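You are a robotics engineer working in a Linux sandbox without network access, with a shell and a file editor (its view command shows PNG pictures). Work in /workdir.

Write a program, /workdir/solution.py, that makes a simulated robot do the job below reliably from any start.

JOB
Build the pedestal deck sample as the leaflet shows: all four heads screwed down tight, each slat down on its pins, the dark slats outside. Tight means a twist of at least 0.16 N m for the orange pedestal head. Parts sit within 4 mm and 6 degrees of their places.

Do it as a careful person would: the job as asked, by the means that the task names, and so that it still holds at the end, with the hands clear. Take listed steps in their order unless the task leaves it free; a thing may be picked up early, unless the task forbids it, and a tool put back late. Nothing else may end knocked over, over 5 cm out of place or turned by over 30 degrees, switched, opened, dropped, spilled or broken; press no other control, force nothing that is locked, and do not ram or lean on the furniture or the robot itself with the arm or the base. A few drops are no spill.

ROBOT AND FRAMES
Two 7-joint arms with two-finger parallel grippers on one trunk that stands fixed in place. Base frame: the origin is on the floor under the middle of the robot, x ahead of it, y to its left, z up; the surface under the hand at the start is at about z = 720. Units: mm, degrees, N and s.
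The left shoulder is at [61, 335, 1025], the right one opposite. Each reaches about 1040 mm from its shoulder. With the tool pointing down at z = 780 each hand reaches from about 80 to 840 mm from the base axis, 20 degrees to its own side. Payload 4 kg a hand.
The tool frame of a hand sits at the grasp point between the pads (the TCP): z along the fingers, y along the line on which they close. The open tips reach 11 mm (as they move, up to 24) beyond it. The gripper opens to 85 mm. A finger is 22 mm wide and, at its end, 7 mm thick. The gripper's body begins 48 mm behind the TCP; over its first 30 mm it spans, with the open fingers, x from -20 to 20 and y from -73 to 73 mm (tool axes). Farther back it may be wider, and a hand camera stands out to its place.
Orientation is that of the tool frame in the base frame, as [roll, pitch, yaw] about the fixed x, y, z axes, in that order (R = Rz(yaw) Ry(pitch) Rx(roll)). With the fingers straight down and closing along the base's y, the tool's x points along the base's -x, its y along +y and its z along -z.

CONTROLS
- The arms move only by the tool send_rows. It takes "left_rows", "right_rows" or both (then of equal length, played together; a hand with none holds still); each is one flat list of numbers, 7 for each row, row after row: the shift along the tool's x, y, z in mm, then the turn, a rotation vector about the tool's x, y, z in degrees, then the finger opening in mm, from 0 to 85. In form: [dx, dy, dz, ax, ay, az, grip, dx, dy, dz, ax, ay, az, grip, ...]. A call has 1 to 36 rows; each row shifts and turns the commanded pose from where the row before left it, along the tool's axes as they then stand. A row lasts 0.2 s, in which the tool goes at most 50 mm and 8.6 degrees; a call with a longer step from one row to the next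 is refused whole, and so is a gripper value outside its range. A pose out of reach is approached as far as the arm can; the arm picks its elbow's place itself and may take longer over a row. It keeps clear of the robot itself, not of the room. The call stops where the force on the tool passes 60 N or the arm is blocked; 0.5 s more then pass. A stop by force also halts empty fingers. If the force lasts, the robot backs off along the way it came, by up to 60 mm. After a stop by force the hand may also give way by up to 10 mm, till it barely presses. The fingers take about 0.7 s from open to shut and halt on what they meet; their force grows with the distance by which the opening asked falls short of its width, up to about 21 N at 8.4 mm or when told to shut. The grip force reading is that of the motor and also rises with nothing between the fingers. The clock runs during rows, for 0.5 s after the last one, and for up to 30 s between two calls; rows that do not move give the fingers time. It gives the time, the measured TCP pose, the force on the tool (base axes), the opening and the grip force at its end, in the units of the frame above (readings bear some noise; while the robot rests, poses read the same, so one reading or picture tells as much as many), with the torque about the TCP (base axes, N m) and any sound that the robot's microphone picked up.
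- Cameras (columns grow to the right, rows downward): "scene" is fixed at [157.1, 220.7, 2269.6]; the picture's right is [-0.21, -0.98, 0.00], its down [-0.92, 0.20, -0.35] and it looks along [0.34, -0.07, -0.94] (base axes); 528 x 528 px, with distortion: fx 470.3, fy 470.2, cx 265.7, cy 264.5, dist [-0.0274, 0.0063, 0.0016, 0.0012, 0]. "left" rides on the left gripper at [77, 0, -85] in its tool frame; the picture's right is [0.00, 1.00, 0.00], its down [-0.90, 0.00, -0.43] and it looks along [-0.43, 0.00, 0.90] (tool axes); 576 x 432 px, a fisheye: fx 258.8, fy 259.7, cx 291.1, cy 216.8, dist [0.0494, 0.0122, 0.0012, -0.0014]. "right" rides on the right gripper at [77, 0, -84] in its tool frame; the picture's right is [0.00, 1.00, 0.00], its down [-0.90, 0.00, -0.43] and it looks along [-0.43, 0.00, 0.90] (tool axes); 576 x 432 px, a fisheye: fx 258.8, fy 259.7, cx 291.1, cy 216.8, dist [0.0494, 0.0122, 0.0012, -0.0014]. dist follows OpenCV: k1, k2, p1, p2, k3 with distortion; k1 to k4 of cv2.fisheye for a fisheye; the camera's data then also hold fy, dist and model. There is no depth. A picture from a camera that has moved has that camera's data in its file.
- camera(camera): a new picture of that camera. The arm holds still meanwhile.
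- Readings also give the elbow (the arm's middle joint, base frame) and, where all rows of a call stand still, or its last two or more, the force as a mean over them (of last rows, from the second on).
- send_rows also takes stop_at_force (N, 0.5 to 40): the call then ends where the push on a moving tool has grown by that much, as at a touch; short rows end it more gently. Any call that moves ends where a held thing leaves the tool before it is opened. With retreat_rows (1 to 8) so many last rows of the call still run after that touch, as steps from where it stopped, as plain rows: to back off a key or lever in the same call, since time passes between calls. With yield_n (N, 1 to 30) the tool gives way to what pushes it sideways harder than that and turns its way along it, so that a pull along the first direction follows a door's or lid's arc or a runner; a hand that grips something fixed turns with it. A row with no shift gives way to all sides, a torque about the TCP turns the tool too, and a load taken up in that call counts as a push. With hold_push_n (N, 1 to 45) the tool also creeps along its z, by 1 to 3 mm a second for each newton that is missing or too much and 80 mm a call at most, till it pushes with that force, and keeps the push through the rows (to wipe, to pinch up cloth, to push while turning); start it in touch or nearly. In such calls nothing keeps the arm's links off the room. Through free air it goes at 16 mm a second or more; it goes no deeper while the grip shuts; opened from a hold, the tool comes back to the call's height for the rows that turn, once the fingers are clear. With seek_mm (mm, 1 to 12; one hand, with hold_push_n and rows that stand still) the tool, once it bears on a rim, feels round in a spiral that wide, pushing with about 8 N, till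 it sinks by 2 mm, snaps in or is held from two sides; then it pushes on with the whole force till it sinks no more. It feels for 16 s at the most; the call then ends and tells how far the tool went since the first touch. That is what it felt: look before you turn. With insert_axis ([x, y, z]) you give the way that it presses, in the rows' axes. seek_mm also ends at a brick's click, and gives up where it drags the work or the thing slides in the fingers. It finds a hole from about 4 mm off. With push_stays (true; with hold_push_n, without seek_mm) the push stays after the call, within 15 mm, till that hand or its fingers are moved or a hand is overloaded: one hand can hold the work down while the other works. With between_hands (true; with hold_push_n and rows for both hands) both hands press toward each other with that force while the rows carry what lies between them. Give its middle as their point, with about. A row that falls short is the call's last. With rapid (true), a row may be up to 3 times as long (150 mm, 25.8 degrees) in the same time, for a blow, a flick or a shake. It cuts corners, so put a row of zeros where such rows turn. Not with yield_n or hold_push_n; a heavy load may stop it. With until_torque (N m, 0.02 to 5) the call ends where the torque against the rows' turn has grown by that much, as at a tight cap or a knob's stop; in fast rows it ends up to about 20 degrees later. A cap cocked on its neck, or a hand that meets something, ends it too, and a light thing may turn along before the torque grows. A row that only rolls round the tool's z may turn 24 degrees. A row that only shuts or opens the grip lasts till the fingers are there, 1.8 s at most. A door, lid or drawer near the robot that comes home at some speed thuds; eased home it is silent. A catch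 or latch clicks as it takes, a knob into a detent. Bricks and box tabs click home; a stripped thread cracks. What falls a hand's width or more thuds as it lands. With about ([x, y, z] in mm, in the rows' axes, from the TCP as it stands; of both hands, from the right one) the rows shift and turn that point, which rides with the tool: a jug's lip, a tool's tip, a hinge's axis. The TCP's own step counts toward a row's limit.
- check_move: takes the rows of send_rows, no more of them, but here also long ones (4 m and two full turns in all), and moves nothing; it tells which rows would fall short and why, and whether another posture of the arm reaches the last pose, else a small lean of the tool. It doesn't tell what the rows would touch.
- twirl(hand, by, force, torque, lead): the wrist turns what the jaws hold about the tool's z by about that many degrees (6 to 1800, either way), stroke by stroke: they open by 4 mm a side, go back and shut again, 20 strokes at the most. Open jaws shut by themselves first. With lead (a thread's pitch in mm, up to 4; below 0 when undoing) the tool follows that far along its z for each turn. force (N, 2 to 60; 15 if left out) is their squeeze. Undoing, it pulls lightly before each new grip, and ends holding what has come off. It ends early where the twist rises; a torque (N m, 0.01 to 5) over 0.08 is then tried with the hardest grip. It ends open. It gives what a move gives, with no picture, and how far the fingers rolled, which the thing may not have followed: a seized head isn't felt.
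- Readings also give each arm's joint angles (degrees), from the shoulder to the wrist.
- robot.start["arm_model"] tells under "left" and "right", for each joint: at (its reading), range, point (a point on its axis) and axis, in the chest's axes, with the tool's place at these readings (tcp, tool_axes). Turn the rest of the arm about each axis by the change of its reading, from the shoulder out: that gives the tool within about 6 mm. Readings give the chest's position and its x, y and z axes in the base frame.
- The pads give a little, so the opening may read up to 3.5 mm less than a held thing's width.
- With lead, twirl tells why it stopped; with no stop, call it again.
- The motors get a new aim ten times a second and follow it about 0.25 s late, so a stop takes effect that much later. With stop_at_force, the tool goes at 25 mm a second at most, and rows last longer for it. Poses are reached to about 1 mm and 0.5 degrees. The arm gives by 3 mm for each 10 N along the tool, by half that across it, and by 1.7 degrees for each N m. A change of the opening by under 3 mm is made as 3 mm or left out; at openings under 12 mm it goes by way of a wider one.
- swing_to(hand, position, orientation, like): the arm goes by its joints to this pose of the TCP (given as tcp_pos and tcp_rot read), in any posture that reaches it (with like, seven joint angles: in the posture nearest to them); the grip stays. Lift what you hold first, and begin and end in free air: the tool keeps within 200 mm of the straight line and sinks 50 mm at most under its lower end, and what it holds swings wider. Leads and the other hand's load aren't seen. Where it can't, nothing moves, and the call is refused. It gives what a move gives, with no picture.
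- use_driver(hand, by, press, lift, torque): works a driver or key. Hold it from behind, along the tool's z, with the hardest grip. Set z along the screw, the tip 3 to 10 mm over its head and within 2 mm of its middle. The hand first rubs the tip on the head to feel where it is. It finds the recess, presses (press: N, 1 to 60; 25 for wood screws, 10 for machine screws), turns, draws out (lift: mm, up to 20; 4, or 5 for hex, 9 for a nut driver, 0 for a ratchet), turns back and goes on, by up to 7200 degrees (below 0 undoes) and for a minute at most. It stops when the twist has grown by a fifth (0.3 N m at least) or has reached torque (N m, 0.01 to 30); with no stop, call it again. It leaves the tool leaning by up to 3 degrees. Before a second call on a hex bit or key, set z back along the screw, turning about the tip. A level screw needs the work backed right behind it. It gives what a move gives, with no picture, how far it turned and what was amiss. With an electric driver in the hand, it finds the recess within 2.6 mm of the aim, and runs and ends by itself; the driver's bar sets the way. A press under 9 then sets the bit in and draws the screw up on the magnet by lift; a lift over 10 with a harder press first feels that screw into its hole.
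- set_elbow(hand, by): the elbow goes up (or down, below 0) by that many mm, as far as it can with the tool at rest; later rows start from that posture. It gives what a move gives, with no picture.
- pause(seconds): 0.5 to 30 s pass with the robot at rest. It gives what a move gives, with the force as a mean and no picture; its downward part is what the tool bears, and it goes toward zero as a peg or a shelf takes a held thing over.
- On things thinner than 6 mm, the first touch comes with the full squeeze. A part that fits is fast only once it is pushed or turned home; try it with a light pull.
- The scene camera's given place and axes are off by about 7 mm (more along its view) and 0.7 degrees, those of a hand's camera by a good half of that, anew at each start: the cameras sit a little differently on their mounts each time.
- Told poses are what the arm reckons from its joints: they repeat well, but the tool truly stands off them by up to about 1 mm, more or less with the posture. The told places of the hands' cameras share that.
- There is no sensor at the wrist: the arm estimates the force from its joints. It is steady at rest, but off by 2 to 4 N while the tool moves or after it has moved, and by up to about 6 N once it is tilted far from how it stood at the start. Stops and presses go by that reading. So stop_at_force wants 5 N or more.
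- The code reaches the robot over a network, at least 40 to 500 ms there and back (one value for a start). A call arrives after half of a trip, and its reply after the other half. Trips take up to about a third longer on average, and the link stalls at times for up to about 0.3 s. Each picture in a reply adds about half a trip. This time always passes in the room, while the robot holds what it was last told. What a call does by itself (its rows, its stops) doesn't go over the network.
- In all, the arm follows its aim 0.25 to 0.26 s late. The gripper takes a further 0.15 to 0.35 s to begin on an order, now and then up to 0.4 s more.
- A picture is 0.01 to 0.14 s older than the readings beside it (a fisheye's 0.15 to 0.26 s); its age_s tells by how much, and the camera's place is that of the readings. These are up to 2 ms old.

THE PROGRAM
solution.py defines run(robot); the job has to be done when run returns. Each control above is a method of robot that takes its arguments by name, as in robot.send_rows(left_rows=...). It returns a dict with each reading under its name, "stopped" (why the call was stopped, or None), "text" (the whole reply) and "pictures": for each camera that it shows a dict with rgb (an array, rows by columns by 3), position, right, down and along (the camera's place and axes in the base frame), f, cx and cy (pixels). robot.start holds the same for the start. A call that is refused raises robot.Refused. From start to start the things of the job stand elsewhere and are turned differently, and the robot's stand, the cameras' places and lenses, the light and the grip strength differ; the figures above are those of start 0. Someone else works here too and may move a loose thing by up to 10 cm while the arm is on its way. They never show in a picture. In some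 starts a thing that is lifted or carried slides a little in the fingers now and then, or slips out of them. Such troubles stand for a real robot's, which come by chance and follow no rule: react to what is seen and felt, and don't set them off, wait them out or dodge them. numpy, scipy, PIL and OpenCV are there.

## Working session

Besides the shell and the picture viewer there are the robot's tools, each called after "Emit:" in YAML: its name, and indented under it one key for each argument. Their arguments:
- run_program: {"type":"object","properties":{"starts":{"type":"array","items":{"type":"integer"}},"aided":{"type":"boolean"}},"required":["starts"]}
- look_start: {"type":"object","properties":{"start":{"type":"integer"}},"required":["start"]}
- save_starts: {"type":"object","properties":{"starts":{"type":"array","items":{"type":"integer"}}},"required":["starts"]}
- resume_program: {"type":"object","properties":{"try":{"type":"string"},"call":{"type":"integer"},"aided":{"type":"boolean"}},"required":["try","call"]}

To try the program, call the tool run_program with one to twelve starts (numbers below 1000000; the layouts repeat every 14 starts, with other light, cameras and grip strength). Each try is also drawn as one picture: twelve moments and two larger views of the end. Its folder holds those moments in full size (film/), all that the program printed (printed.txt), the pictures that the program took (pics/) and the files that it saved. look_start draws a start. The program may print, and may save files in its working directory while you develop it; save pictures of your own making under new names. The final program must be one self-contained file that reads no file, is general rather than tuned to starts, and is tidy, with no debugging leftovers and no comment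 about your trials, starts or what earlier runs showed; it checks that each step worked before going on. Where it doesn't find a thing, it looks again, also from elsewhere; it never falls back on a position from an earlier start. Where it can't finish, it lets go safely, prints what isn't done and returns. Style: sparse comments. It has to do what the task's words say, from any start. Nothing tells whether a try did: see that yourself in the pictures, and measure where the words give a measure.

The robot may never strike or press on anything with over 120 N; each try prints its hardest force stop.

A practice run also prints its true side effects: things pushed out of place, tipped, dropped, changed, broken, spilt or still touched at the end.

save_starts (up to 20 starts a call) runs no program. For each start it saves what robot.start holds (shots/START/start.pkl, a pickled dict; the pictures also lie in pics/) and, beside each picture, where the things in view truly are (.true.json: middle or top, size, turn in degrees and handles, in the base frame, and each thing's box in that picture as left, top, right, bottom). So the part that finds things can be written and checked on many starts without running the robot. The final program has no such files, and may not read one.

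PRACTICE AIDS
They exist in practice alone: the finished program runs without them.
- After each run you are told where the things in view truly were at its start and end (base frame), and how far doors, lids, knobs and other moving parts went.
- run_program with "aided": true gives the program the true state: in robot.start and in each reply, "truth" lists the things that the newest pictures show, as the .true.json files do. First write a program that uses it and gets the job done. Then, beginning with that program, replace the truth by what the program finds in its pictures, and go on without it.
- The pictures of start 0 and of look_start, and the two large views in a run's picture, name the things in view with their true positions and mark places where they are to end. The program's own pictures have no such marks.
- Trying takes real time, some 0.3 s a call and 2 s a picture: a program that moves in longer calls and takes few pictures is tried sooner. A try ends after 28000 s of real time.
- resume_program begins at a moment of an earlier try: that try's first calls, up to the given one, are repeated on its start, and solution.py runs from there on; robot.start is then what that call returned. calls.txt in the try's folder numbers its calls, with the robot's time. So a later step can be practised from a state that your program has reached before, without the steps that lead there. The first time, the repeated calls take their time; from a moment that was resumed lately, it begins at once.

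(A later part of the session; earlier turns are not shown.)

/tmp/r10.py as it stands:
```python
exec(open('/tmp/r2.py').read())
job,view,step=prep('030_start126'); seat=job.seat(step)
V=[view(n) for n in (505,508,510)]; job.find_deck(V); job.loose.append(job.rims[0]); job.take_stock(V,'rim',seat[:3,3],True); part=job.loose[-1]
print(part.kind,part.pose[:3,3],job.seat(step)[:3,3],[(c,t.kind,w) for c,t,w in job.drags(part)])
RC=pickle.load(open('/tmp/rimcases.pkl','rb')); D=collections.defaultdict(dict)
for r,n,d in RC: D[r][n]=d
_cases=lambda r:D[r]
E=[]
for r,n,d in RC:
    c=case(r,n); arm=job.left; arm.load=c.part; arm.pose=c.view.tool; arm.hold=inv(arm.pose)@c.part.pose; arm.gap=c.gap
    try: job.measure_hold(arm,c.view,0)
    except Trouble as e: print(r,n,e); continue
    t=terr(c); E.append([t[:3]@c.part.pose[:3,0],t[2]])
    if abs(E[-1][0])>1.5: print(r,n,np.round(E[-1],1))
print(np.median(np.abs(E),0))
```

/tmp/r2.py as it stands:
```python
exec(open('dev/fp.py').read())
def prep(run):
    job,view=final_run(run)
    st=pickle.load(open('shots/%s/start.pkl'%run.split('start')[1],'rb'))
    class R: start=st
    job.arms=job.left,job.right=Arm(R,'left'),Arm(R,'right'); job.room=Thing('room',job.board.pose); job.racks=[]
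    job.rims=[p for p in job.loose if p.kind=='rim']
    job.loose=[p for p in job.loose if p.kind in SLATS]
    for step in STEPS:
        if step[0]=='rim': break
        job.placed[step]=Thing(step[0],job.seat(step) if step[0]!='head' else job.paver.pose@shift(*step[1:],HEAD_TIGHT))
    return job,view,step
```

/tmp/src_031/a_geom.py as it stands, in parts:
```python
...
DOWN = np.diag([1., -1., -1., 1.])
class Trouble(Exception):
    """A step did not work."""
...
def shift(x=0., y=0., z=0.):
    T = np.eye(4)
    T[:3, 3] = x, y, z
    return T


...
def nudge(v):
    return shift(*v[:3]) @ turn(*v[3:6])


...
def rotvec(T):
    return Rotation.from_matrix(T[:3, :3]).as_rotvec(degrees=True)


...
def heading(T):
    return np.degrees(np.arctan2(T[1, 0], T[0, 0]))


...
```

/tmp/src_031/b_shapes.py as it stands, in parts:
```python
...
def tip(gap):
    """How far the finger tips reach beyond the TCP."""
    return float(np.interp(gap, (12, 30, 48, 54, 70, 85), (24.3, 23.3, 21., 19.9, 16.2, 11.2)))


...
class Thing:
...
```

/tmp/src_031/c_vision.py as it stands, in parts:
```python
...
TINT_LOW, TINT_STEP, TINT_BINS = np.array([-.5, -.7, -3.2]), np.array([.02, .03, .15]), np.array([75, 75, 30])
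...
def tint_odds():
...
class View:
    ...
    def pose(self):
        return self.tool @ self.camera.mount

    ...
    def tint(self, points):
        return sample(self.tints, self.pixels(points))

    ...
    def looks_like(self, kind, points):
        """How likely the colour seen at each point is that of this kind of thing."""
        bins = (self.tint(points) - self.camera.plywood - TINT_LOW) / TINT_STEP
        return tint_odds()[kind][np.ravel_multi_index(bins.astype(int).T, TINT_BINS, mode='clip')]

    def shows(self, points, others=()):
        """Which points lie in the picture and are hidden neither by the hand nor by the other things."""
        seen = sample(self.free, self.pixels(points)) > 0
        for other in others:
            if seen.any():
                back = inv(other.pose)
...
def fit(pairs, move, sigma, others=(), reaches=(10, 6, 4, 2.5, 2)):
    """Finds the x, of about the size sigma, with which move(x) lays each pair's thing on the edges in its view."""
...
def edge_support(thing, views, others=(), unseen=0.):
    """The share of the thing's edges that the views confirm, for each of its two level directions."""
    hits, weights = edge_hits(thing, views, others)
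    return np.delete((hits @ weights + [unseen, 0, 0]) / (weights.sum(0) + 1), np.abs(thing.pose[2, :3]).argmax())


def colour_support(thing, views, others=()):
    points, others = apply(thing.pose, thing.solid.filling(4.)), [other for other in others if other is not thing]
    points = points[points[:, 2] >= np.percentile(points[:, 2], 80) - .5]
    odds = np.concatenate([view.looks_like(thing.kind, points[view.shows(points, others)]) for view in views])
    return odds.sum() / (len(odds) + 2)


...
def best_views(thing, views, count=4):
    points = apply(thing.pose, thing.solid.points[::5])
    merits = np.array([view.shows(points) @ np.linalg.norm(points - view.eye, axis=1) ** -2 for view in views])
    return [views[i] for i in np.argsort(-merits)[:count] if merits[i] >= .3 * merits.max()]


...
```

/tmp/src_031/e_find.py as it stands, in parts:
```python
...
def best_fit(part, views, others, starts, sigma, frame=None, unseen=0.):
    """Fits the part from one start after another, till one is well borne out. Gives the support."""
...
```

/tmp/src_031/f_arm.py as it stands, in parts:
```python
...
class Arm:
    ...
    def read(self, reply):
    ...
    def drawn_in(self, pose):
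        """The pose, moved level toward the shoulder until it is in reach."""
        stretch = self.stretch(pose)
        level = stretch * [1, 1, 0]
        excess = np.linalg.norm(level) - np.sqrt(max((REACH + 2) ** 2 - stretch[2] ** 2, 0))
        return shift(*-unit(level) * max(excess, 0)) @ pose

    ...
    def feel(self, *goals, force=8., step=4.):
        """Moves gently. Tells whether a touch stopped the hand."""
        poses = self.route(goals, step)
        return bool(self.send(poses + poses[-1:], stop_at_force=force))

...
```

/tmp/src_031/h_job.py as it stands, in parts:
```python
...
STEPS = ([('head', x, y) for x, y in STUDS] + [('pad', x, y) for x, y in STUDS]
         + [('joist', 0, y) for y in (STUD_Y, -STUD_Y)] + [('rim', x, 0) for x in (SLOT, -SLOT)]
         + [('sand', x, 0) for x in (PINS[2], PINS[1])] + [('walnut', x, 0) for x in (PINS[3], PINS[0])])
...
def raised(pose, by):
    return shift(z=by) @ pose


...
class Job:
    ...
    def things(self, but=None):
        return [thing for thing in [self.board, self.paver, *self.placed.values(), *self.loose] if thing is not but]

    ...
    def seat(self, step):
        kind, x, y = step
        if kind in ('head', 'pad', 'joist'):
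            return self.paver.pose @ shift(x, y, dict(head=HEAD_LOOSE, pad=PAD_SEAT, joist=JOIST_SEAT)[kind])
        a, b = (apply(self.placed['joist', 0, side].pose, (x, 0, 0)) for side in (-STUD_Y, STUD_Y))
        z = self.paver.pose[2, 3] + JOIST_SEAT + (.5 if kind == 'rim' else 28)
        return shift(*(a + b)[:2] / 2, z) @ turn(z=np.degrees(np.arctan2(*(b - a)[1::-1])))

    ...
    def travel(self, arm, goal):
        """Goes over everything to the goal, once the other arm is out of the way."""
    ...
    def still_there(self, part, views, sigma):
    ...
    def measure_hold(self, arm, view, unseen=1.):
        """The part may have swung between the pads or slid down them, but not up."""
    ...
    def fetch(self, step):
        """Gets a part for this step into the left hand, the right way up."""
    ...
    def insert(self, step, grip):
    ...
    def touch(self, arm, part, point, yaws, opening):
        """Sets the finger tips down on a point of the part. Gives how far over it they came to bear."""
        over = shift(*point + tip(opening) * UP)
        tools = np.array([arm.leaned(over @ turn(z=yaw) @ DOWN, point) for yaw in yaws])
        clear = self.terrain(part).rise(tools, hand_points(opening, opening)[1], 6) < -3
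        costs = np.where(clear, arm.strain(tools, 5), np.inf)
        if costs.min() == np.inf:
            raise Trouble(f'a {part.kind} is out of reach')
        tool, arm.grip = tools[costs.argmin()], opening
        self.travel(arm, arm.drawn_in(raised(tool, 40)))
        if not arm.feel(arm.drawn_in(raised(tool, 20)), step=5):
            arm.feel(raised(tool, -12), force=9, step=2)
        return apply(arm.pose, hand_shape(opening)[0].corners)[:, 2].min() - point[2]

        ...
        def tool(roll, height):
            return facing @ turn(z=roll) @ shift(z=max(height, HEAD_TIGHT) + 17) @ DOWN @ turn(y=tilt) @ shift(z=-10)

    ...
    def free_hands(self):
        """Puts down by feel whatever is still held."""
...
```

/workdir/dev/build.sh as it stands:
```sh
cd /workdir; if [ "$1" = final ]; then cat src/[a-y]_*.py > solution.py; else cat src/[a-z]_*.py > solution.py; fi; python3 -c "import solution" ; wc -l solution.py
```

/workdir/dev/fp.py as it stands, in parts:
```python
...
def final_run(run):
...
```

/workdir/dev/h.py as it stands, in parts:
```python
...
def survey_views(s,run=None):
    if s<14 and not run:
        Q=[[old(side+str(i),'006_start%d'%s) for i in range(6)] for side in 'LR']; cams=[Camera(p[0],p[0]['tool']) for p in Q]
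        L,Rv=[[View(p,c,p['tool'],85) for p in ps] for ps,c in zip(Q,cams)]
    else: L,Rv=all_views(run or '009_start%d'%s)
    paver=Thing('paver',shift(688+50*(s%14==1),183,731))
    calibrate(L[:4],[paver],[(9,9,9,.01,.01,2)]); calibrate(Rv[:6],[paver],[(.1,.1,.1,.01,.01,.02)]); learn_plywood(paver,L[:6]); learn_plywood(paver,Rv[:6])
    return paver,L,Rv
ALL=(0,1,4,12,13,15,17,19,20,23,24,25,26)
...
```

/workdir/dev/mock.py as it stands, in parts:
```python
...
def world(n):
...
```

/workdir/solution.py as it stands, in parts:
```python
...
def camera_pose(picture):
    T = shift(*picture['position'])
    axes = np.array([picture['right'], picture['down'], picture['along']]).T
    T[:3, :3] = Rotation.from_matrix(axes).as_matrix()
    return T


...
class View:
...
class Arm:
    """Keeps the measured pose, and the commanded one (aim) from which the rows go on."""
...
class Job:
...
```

View /tmp/m1.png

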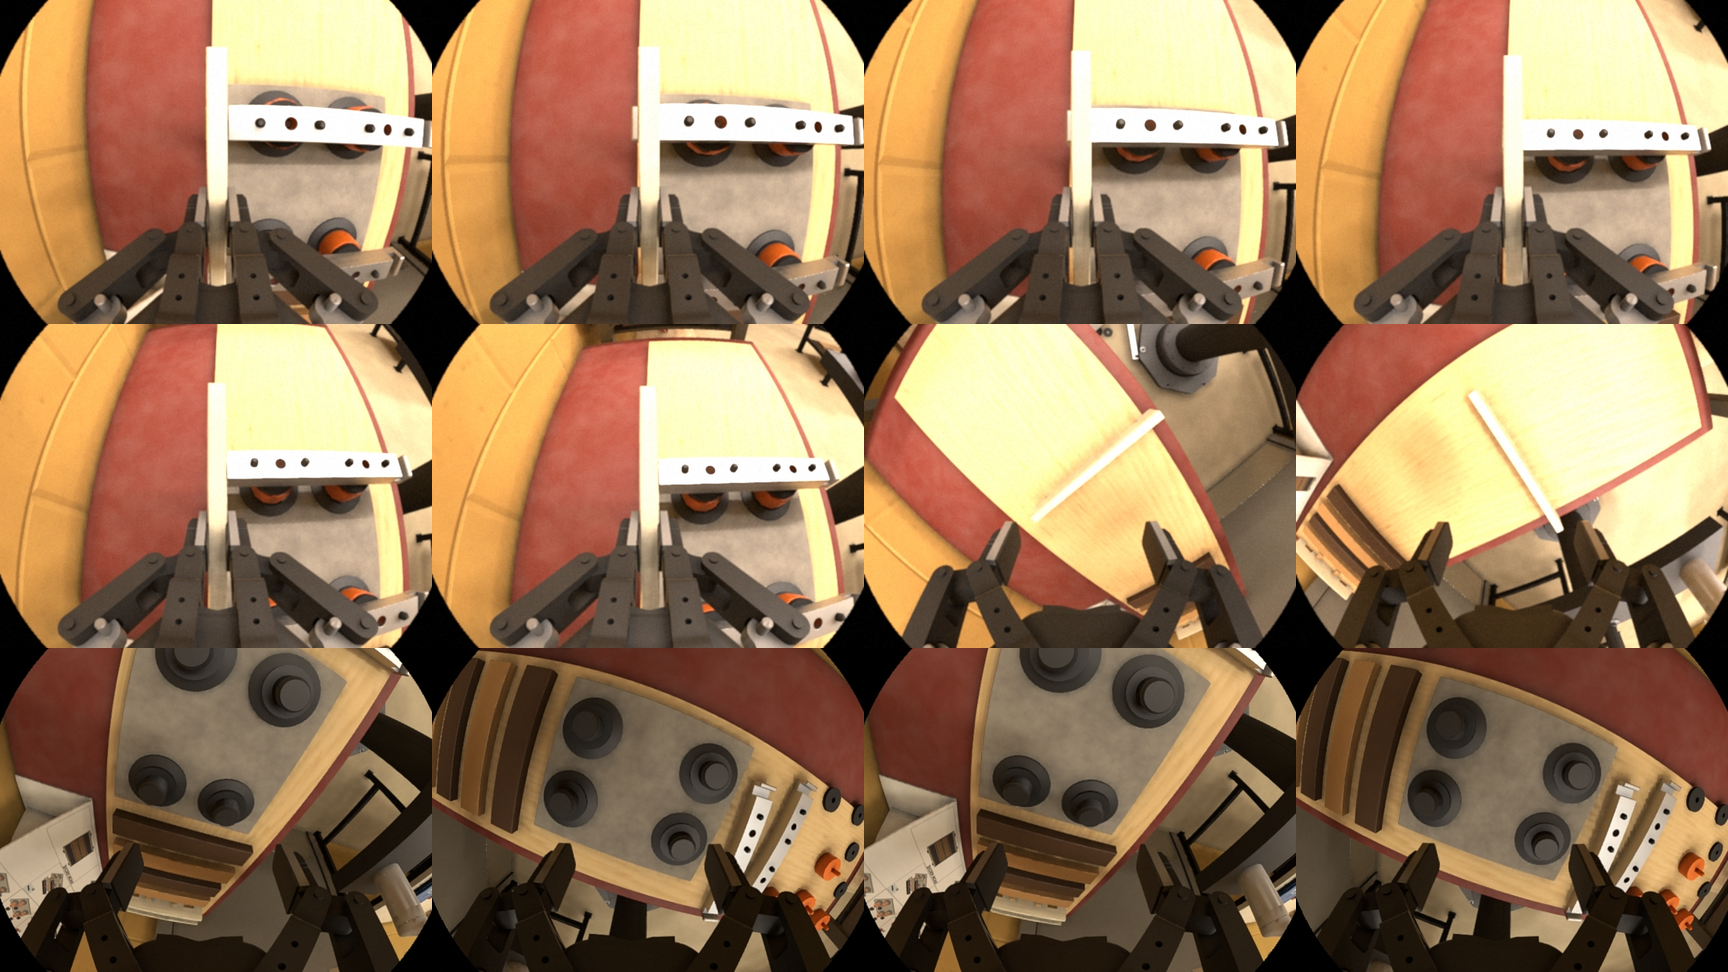

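View /tmp/m2.png

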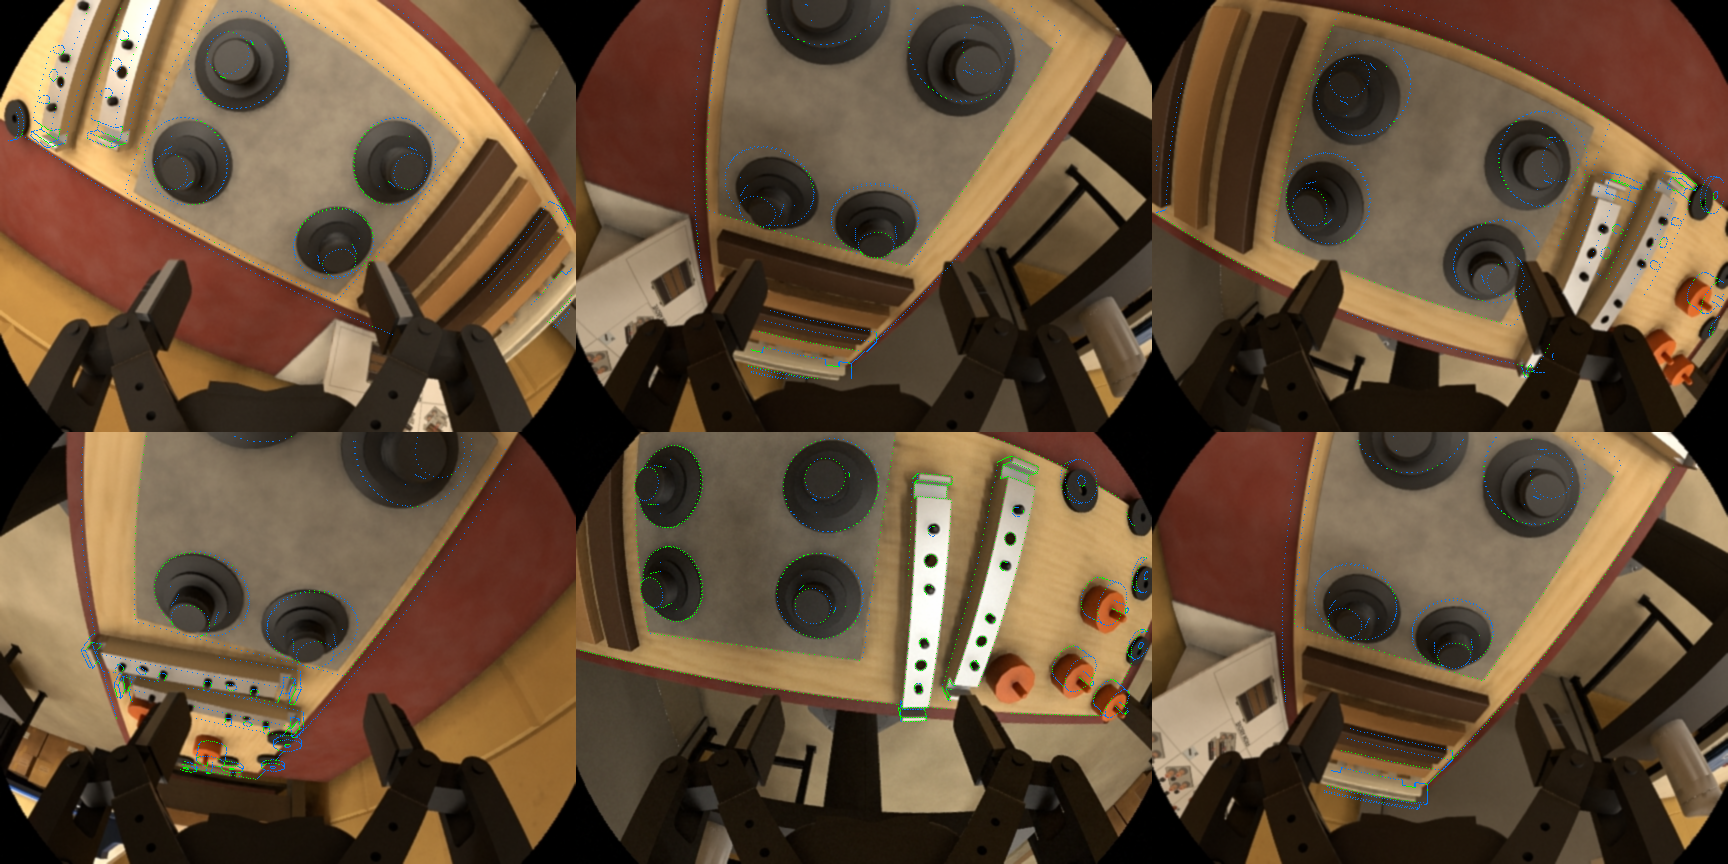

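```bash
cd /workdir; grep -n "^def calibrate" -A24 src/c_vision.py; grep -n "^def find_paver" -A24 src/*.py | cut -c1-170; ls -l --time-style=+%H:%M runs/032_*/printed.txt | awk '{print $6}' | tr '\n' ' '
cat > /tmp/r12.py <<'E'
exec(open('/tmp/r2.py').read())
job,view,step=prep('032_start142')
part=min(job.rims,key=lambda p:np.linalg.norm(p.middle-view(437).tool[:3,3])); job.loose+=job.rims
for n,s in zip((435,437),(3,1)):
    v=view(n,28); job.still_there(part,[v],s)
hold=inv(v.tool)@part.pose; print('grip',inv(hold)[:3,3],rotvec(inv(hold)@DOWN))
out=[]
for n in (441,443,445,449,453,457):
    v=view(n,11); pads=v.tool@shift(z=tip(11)-6); out.append(v); s=str(n)
    for sig in ((1.5,.6,.5,.7,1,.5),(4,.6,2,.7,4,.5)):
        p=Thing('rim',v.tool@hold); m=best_fit(p,[v],[],[p.pose],sig,pads,0); g=inv(p.pose)@v.tool
        s+=' | %.2f col %.2f edge %s %s %.1f'%(m,colour_support(p,[v]),edge_support(p,[v]),g[:3,3],rotvec(g@DOWN)[1])
    arm=job.left; arm.load=part; arm.hold=hold; arm.gap=11; arm.pose=v.tool; part.pose=arm.pose@hold
    try: job.measure_hold(arm,v,0); s+=' || %s %.1f'%(inv(arm.hold)[:3,3],rotvec(inv(arm.hold)@DOWN)[1])
    except Trouble: s+=' || trouble'
    print(s)
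E
timeout 60 python3 /tmp/r12.py
```

```text
210:def calibrate(views, things, sigmas):
211-    """Corrects a camera's mount by the things and the open fingers."""
212-    camera, fingers, close = views[0].camera, Thing('fingers', np.eye(4)), [copy.copy(view) for view in views]
213-    for view in close:
214-        view.tool, view.free = np.eye(4), np.ones_like(view.free)
215-    mount, places, pairs = camera.mount, [thing.pose for thing in things], [(fingers, view) for view in close]
216-
217-    def move(x):
218-        camera.mount = mount @ nudge(x[:6])
219-        for thing, place, change in zip(things, places, x[6:].reshape(-1, 6)):
220-            thing.pose = place @ nudge(change)
221-
222-    fit(pairs, move, [6] * 3 + [.01] * 3, reaches=(20, 14, 8, 4))
223-    mount = camera.mount
224-    pairs += [(thing, view) for thing in things for view in best_views(thing, views, 6)]
225-    fit(pairs, move, np.r_[5, 5, 5, 1, 1, 1, np.ravel(sigmas)], things, (14, 10, 6, 4, 2.5, 2, 2))
226-
227-
228-def learn_plywood(paver, views):
229-    def tints(x, y, z, step):
230-        points = apply(paver.pose, grid(spread(-x, x, step), spread(-y, y, step), [z]))
231-        return np.vstack([view.tint(points[view.shows(points, [paver])]) for view in views])
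232-
233-    guess, around = np.median(tints(100, 130, 12, 5), 0) - CONCRETE, tints(150, 600, 0, 8)
234-    for _ in range(4):
src/e_find.py:19:def find_paver(views, z):
src/e_find.py-20-    """By the dark feet of its four pedestals."""
src/e_find.py-21-    xs, ys, cells = np.arange(300., 1200, 5), np.arange(-600., 1000, 5), np.arange(-135., 136, 5)
src/e_find.py-22-    dark = overhead(views, View.darkness, xs, ys, z + 18, 0)
src/e_find.py-23-    size, guesses = (len(cells),) * 2, []
src/e_find.py-24-    contrast = np.sqrt(cv2.blur(dark ** 2, size) - cv2.blur(dark, size) ** 2 + .01)
src/e_find.py-25-    for yaw in range(-88, 89, 4):
src/e_find.py-26-        feet = (SHAPES['paver'].distance(apply(turn(z=-yaw), grid(cells, cells, [14]))) < 0).reshape(size)
src/e_find.py-27-        match = cv2.filter2D(dark, -1, (feet - feet.mean()) / feet.std()) / contrast
src/e_find.py-28-        i, j = np.unravel_index(match.argmax(), match.shape)
src/e_find.py-29-        guesses.append((match[i, j], xs[i], ys[j], yaw))
src/e_find.py-30-    _, x, y, yaw = max(guesses)
src/e_find.py-31-    paver = Thing('paver', shift(x, y, z) @ turn(z=yaw))
src/e_find.py-32-    best = best_views(paver, views, 1)
src/e_find.py-33-    align([paver], best, (10, 10, 6, .01, .01, 4))
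src/e_find.py-34-    return paver if edge_support(paver, best).min() > .5 else None
src/e_find.py-35-
src/e_find.py-36-
src/e_find.py-37-def find_board(views, paver):
src/e_find.py-38-    board = Thing('board', paver.pose @ shift(z=-BOARD[2]))
src/e_find.py-39-    xs, ys = np.arange(-400., 401, 4), np.arange(-900., 901, 4)
src/e_find.py-40-    points = apply(paver.pose, grid(xs, ys, [0]))
src/e_find.py-41-    wood = np.max([view.looks_like('board', points) * view.shows(points) * (unit(view.eye - points)[:, 2] > .7)
src/e_find.py-42-                   for view in views], 0)
src/e_find.py-43-    table = np.max([view.looks_like('table', points) * view.shows(points) for view in views], 0)
07:27 07:29 07:30 07:32 08:23 07:41 07:30 07:27 07:25 07:31 07:24 07:25 grip [25.86  0.59 49.72] [  0.05 -14.84  -0.03]
441 | 0.27 col 0.16 edge [0.83 0.92] [26.32  0.18 49.76] -14.6 | 0.24 col 0.15 edge [0.83 0.94] [27.62  0.09 49.45] -13.0 || [20.64  0.34 47.45] -22.0
443 | 0.14 col 0.09 edge [0.84 0.77] [26.01  0.43 49.74] -14.8 | 0.12 col 0.08 edge [0.84 0.82] [27.25  0.48 49.86] -13.1 || [11.41  0.43 41.12] -31.9
445 | 0.04 col 0.03 edge [0.84 0.72] [27.76  0.49 50.28] -15.4 | 0.06 col 0.04 edge [0.83 0.74] [26.7   0.47 50.04] -16.9 || trouble
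449 | 0.00 col 0.01 edge [0.   0.56] [25.87  0.19 49.74] -15.0 | 0.00 col 0.01 edge [0.02 0.75] [25.47  0.25 50.07] -17.9 || trouble
453 | 0.00 col 0.01 edge [0.01 0.58] [25.96  0.22 49.77] -15.0 | 0.00 col 0.01 edge [0.   0.63] [26.58  0.2  50.34] -17.3 || trouble
457 | 0.00 col 0.00 edge [0.   0.56] [25.85  0.25 49.73] -14.9 | 0.00 col 0.00 edge [0.   0.58] [25.79  0.19 50.05] -16.4 || trouble
```

```bash
cd /workdir; python3 - <<'E'
def edit(p,old,new):
    s=open(p).read(); assert s.count(old)==1,old; open(p,'w').write(s.replace(old,new))
p='src/c_vision.py'; s=open(p).read()
edit(p,s[s.index("    mount, places, pairs = camera.mount,"):s.index("\n\ndef learn_plywood")],'''    told, places, own = camera.mount, [thing.pose for thing in things], [(fingers, view) for view in close]
    results = []

    def move(x):
        camera.mount = mount @ nudge(x[:6])
        for thing, place, change in zip(things, places, x[6:].reshape(-1, 6)):
            thing.pose = place @ nudge(change)

    for leeway, reach in (((6, 6, 6), 14), ((6, 6, .01), 14), ((.01, .01, .01), 22)):
        mount = told
        move(np.zeros(6 + 6 * len(things)))
        fit(own, move, [*leeway, .01, .01, .01], reaches=(20, 14, 8, 4))
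        mount, pairs = camera.mount, [(thing, view) for thing in things for view in best_views(thing, views, 6)]
        x = fit(own + pairs, move, np.r_[5, 5, 5, 1, 1, 1, np.ravel(sigmas)], things, (reach, 10, 6, 4, 2.5, 2, 2))
        results.append((edge_support(things[0], best_views(things[0], views), things).min(), mount, x))
        if results[-1][0] > .55:
            break
    _, mount, x = max(results, key=lambda result: result[0])
    move(x)
''')
edit(p,'''        bins = (self.tint(points) - self.camera.plywood - TINT_LOW) / TINT_STEP
        return tint_odds()[kind][np.ravel_multi_index(bins.astype(int).T, TINT_BINS, mode='clip')]
''','''        bins = (self.tint(points) - self.camera.plywood - TINT_LOW) / TINT_STEP
        return tint_odds()[kind][np.ravel_multi_index(bins.astype(int).T, TINT_BINS, mode='clip')]

    def could_be(self, kind, points):
        """The same, allowing for a rim that is overexposed to white."""
        blue = np.exp(self.tint(points) @ [0, -1, 1])
        return np.maximum(self.looks_like(kind, points), (kind == 'rim') * (blue > 225))
''')
edit(p,"odds = np.concatenate([view.looks_like(thing.kind, points[view.shows(points, others)])","odds = np.concatenate([view.could_be(thing.kind, points[view.shows(points, others)])")
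edit('src/h_job.py','''                self.travel(arm, arm.drawn_in(raised(tool, 40)))
                arm.feel(raised(tool, place.way.rise - 2), force=6, step=2.5)
''','''                # It may hang far lower than is believed, so it goes high over the deck.
                aloft = raised(tool, 210)
                arm.move(arm.drawn_in(raised(arm.pose, max(aloft[2, 3] - arm.pose[2, 3], 0))))
                self.travel(arm, arm.drawn_in(aloft))
                if not arm.feel(arm.drawn_in(raised(tool, 40)), force=15, step=5):
                    arm.feel(raised(tool, place.way.rise - 2), force=6, step=2.5)
''')
E
cat > /tmp/r13.py <<'E'
exec(open('dev/fp.py').read())
import os
_es=edge_support
def edge_support(t,*a,**k):
    r=_es(t,*a,**k)
    if sys._getframe(1).f_code.co_name=='calibrate': print('%.2f'%r.min(),end=' ')
    return r
for run in ('032_start143','032_start142','030_start126','030_start130'):
    job,view=final_run(run); print(run,'paver',job.paver.pose[:3,3],round(heading(job.paver.pose),2),len(job.loose))
    if '143' in run: print([(p.kind,p.pose[:2,3].round().tolist()) for p in job.loose])
for s in ALL:
    try: p,L,R=survey_views(s); print(s,p.pose[:3,3],end=' || ')
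    except Exception as e: print(s,repr(e)[:40],end=' || ')
E
(OMP_NUM_THREADS=1 timeout 70 python3 /tmp/r13.py > /tmp/o13 2>&1 &  OMP_NUM_THREADS=1 timeout 60 python3 /tmp/r12.py; OMP_NUM_THREADS=1 timeout 40 python3 /tmp/r10.py; wait); cat /tmp/o13
```

```text
grip [25.86  0.59 49.72] [  0.05 -14.84  -0.03]
441 | 0.83 col 0.91 edge [0.83 0.92] [26.32  0.18 49.76] -14.6 | 0.83 col 0.92 edge [0.83 0.94] [27.62  0.09 49.45] -13.0 || [26.32  0.18 49.76] -14.6
443 | 0.77 col 0.95 edge [0.84 0.77] [26.01  0.43 49.74] -14.8 | 0.82 col 0.96 edge [0.84 0.82] [27.25  0.48 49.86] -13.1 || [26.01  0.43 49.74] -14.8
445 | 0.72 col 0.95 edge [0.84 0.72] [27.76  0.49 50.28] -15.4 | 0.74 col 0.95 edge [0.83 0.74] [26.7   0.47 50.04] -16.9 || [27.76  0.49 50.28] -15.4
449 | 0.00 col 0.97 edge [0.   0.56] [25.87  0.19 49.74] -15.0 | 0.02 col 0.97 edge [0.02 0.75] [25.47  0.25 50.07] -17.9 || [26.4   0.19 58.08] -16.9
453 | 0.01 col 0.94 edge [0.01 0.58] [25.96  0.22 49.77] -15.0 | 0.00 col 0.96 edge [0.   0.63] [26.58  0.2  50.34] -17.3 || [24.33  0.29 49.21] -25.8
457 | 0.00 col 0.93 edge [0.   0.56] [25.85  0.25 49.73] -14.9 | 0.00 col 0.95 edge [0.   0.58] [25.79  0.19 50.05] -16.4 || [22.26  0.04 56.92] -26.0
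rim [800.46 186.51 807.33] [800.44 182.22 794.71] [(np.float64(0.24603395672237502), 'rim', array([ 0.01, -9.39, -0.  ]))]
012_start13 388 [1.6 0.6]
012_start13 392 a rim does not sit in the fingers as it did
012_start13 407 [ 3.1 -0.2]
012_start13 409 [ 8.1 -3.8]
012_start13 411 [ 8.2 -4.1]
017_start46 427 [ 2.1 -0. ]
021_start73 524 [ 2.2 -7.9]
021_start73 526 [ 2.1 -8. ]
021_start73 534 [  2.  -11.3]
021_start73 536 [  1.7 -10.9]
021_start73 538 [  2.  -24.6]
[0.48 0.7 ]
0.24 0.89 0.89 032_start143 paver [689.36 182.03 730.38] -0.1 16
[('head', [549.0, -355.0]), ('head', [589.0, -235.0]), ('head', [685.0, -239.0]), ('head', [575.0, -133.0]), ('sand', [675.0, 456.0]), ('sand', [674.0, 616.0]), ('walnut', [675.0, 536.0]), ('walnut', [675.0, 376.0]), ('rim', [669.0, 686.0]), ('rim', [670.0, 731.0]), ('joist', [673.0, -71.0]), ('joist', [637.0, -7.0]), ('pad', [641.0, -379.0]), ('pad', [816.0, -274.0]), ('pad', [738.0, -323.0]), ('pad', [805.0, -161.0])]
0.87 0.88 032_start142 paver [687.87 183.63 730.22] 0.14 16
0.90 0.83 030_start126 paver [686.63 182.48 731.09] 0.07 16
0.89 0.75 030_start130 paver [688.01 183.55 730.69] -0.4 16
0.89 0.86 0 [688.13 182.84 730.71] || 0.87 0.83 1 [738.68 183.21 732.04] || 0.88 0.84 4 [688.71 183.33 731.83] || 0.89 0.82 12 [687.66 181.72 731.55] || 0.86 0.84 13 [687.79 182.66 730.2 ] || 0.89 0.69 15 [738.2  182.63 730.77] || 0.91 0.85 17 [687.83 182.37 730.85] || 0.90 0.87 19 [688.1  182.53 731.05] || 0.91 0.84 20 [688.43 182.72 731.17] || 0.91 0.87 23 [688.31 182.8  731.52] || 0.89 0.87 24 [688.78 182.79 731.09] || 0.91 0.88 25 [688.49 183.04 731.31] || 0.89 0.83 26 [688.54 182.73 730.37] || 
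```

```bash
cd /workdir; cat > /tmp/r14.py <<'E'
import sys; __name__='m'; exec(open('dev/mock.py').read())
for n,k in ((0,10),(1,10),(1,14),(4,8),(13,2),(12,6),(0,15)):
    r,job=world(n)
    for st in STEPS[:k]:
        p=next(p for p in job.loose if p.kind==st[0]); job.loose.remove(p); p.pose=job.seat(st)@shift(z=-12*(st[0]=='head')); job.placed[st]=p
    grip=job.fetch(STEPS[k])
    def bad(*a,**k): raise Trouble('x')
    job.measure_hold=bad
    try: job.insert(STEPS[k],grip)
    except Trouble: pass
    try: job.free_hands(); print(' ok',job.left.load,job.left.pose[:3,3].round(),'reach %.0f'%r.maxreach)
    except Trouble as e: print(' FAIL',e)
E
OMP_NUM_THREADS=1 timeout 80 python3 /tmp/r14.py 2>&1 | cut -c1-200
python3 - <<'E'
import glob,os,collections,time
D=collections.defaultdict(list)
for d in sorted(glob.glob('runs/*_start*')):
    try:
        ts=[os.path.getmtime(f) for f in glob.glob(d+'/*')+glob.glob(d+'/pics/*')]; D[d[5:8]].append((round((max(ts)-min(ts))/60),sum(1 for _ in open(d+'/calls.txt')),time.strftime('%H:%M',time.gmtime(max(ts)))))
    except Exception: pass
for k,v in D.items():
    if len(v)<=4: print(k,v)
E
```

```text
 Lri7/0>(594,-125) ok None [ 594. -153.  833.] reach 727
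 Lri15/0>(644,-107) ok None [ 658. -130.  833.] reach 727
 Lwa0/0>(718,471) ok None [746. 471. 817.] reach 727
 Ljo7/0>(650,-35) ok None [648. -35. 813.] reach 705
 Rhe0/0>(594,-143) Lhe7/0>(631,381) ok None [630. 381. 810.] reach 681
 Rpa7/2>(594,-143) Lpa0/1>(594,-143) ok None [ 594. -143.  806.] reach 727
 Lwa0/0>(613,489) ok None [613. 461. 818.] reach 697
002 []
003 [(29968413, 28, '09:33')]
004 [(29968420, 102, '09:40')]
005 [(29968430, 46, '09:49')]
007 [(29968442, 62, '10:01')]
008 [(29968451, 90, '10:11')]
010 [(29968517, 377, '11:17'), (29968518, 142, '11:17'), (29968516, 296, '11:16'), (29968517, 152, '11:16')]
012 [(29968609, 610, '12:48'), (29968598, 408, '12:37'), (29968598, 427, '12:38'), (29968600, 446, '12:40')]
013 [(29968650, 541, '13:30')]
018 [(29968992, 401, '19:11')]
019 [(29968996, 427, '19:15')]
020 [(29969015, 615, '19:35')]
024 [(29969320, 381, '00:39'), (29969320, 415, '00:39'), (29969321, 425, '00:41')]
025 [(29969410, 548, '02:09'), (29969407, 487, '02:06')]
028 [(29969545, 272, '04:24'), (29969537, 273, '04:17'), (29969537, 269, '04:17')]
029 [(29969596, 470, '05:16')]
```

```bash
cd /workdir; sh dev/build.sh final; cat > /tmp/r15.py <<'E'
import sys,pickle,json,glob,importlib.util,numpy as np
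from PIL import Image
np.set_printoptions(precision=1,suppress=True)
def load(p):
    sp=importlib.util.spec_from_file_location('m',p); m=importlib.util.module_from_spec(sp); sp.loader.exec_module(m); return m
def survey(S,run):
    class R: start=pickle.load(open('shots/%s/start.pkl'%run.split('start')[1],'rb'))
    job=S.Job(R); fs=sorted(f for f in glob.glob(f'runs/{run}/pics/0*t.png') if '/000' not in f); told={a.name:a.camera.mount for a in job.arms}
    def look(a):
        f=fs.pop(0); p=json.load(open(f[:-3]+'json')); p['rgb']=np.array(Image.open(f).convert('RGB'))
        return S.View(p,a.camera,S.camera_pose(p)@S.inv(told[a.name]),85)
    S.Arm.look=look; S.Arm.move=lambda *a:None; job.survey(); return job
new,old=load('solution.py'),load('/tmp/solution_031.py')
j=survey(new,'032_start143'); print(143,len(j.loose),j.paver.pose[:3,3],[p.pose[:2,3] for p in j.loose if p.kind=='head'])
for run in ('032_start142','030_start130'):
    a,b=survey(new,run),survey(old,run); print(run,len(a.loose),'change vs run version',max(np.abs(p.pose-q.pose).max() for p,q in zip(a.things(),b.things())))
E
OMP_NUM_THREADS=1 timeout 150 python3 -B /tmp/r15.py; diff /tmp/solution_031.py solution.py; awk 'length>120' solution.py | wc -l; grep -c "pickle\|open(\|truth" solution.py; rm -rf __pycache__; cp solution.py /tmp/solution_033.py
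```

```text
1970 solution.py
143 16 [689.4 182.  730.4] [array([ 549.6, -355.4]), array([ 588.6, -235. ]), array([ 684.9, -239.1]), array([ 575. , -133.6])]
032_start142 16 change vs run version 0.0
030_start130 16 change vs run version 0.0
406a407,411
>     def could_be(self, kind, points):
>         """The same, allowing for a rim that is overexposed to white."""
>         blue = np.exp(self.tint(points) @ [0, -1, 1])
>         return np.maximum(self.looks_like(kind, points), (kind == 'rim') * (blue > 225))
> 
499c504
<     odds = np.concatenate([view.looks_like(thing.kind, points[view.shows(points, others)]) for view in views])
---
>     odds = np.concatenate([view.could_be(thing.kind, points[view.shows(points, others)]) for view in views])
521c526,527
<     mount, places, pairs = camera.mount, [thing.pose for thing in things], [(fingers, view) for view in close]
---
>     told, places, own = camera.mount, [thing.pose for thing in things], [(fingers, view) for view in close]
>     results = []
528,531c534,544
<     fit(pairs, move, [6] * 3 + [.01] * 3, reaches=(20, 14, 8, 4))
<     mount = camera.mount
<     pairs += [(thing, view) for thing in things for view in best_views(thing, views, 6)]
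<     fit(pairs, move, np.r_[5, 5, 5, 1, 1, 1, np.ravel(sigmas)], things, (14, 10, 6, 4, 2.5, 2, 2))
---
>     for leeway, reach in (((6, 6, 6), 14), ((6, 6, .01), 14), ((.01, .01, .01), 22)):
>         mount = told
>         move(np.zeros(6 + 6 * len(things)))
>         fit(own, move, [*leeway, .01, .01, .01], reaches=(20, 14, 8, 4))
>         mount, pairs = camera.mount, [(thing, view) for thing in things for view in best_views(thing, views, 6)]
>         x = fit(own + pairs, move, np.r_[5, 5, 5, 1, 1, 1, np.ravel(sigmas)], things, (reach, 10, 6, 4, 2.5, 2, 2))
>         results.append((edge_support(things[0], best_views(things[0], views), things).min(), mount, x))
>         if results[-1][0] > .55:
>             break
>     _, mount, x = max(results, key=lambda result: result[0])
>     move(x)
1901,1902c1914,1919
<                 self.travel(arm, arm.drawn_in(raised(tool, 40)))
<                 arm.feel(raised(tool, place.way.rise - 2), force=6, step=2.5)
---
>                 # It may hang far lower than is believed, so it goes high over the deck.
>                 aloft = raised(tool, 210)
>                 arm.move(arm.drawn_in(raised(arm.pose, max(aloft[2, 3] - arm.pose[2, 3], 0))))
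>                 self.travel(arm, arm.drawn_in(aloft))
>                 if not arm.feel(arm.drawn_in(raised(tool, 40)), force=15, step=5):
>                     arm.feel(raised(tool, place.way.rise - 2), force=6, step=2.5)
0
0
```

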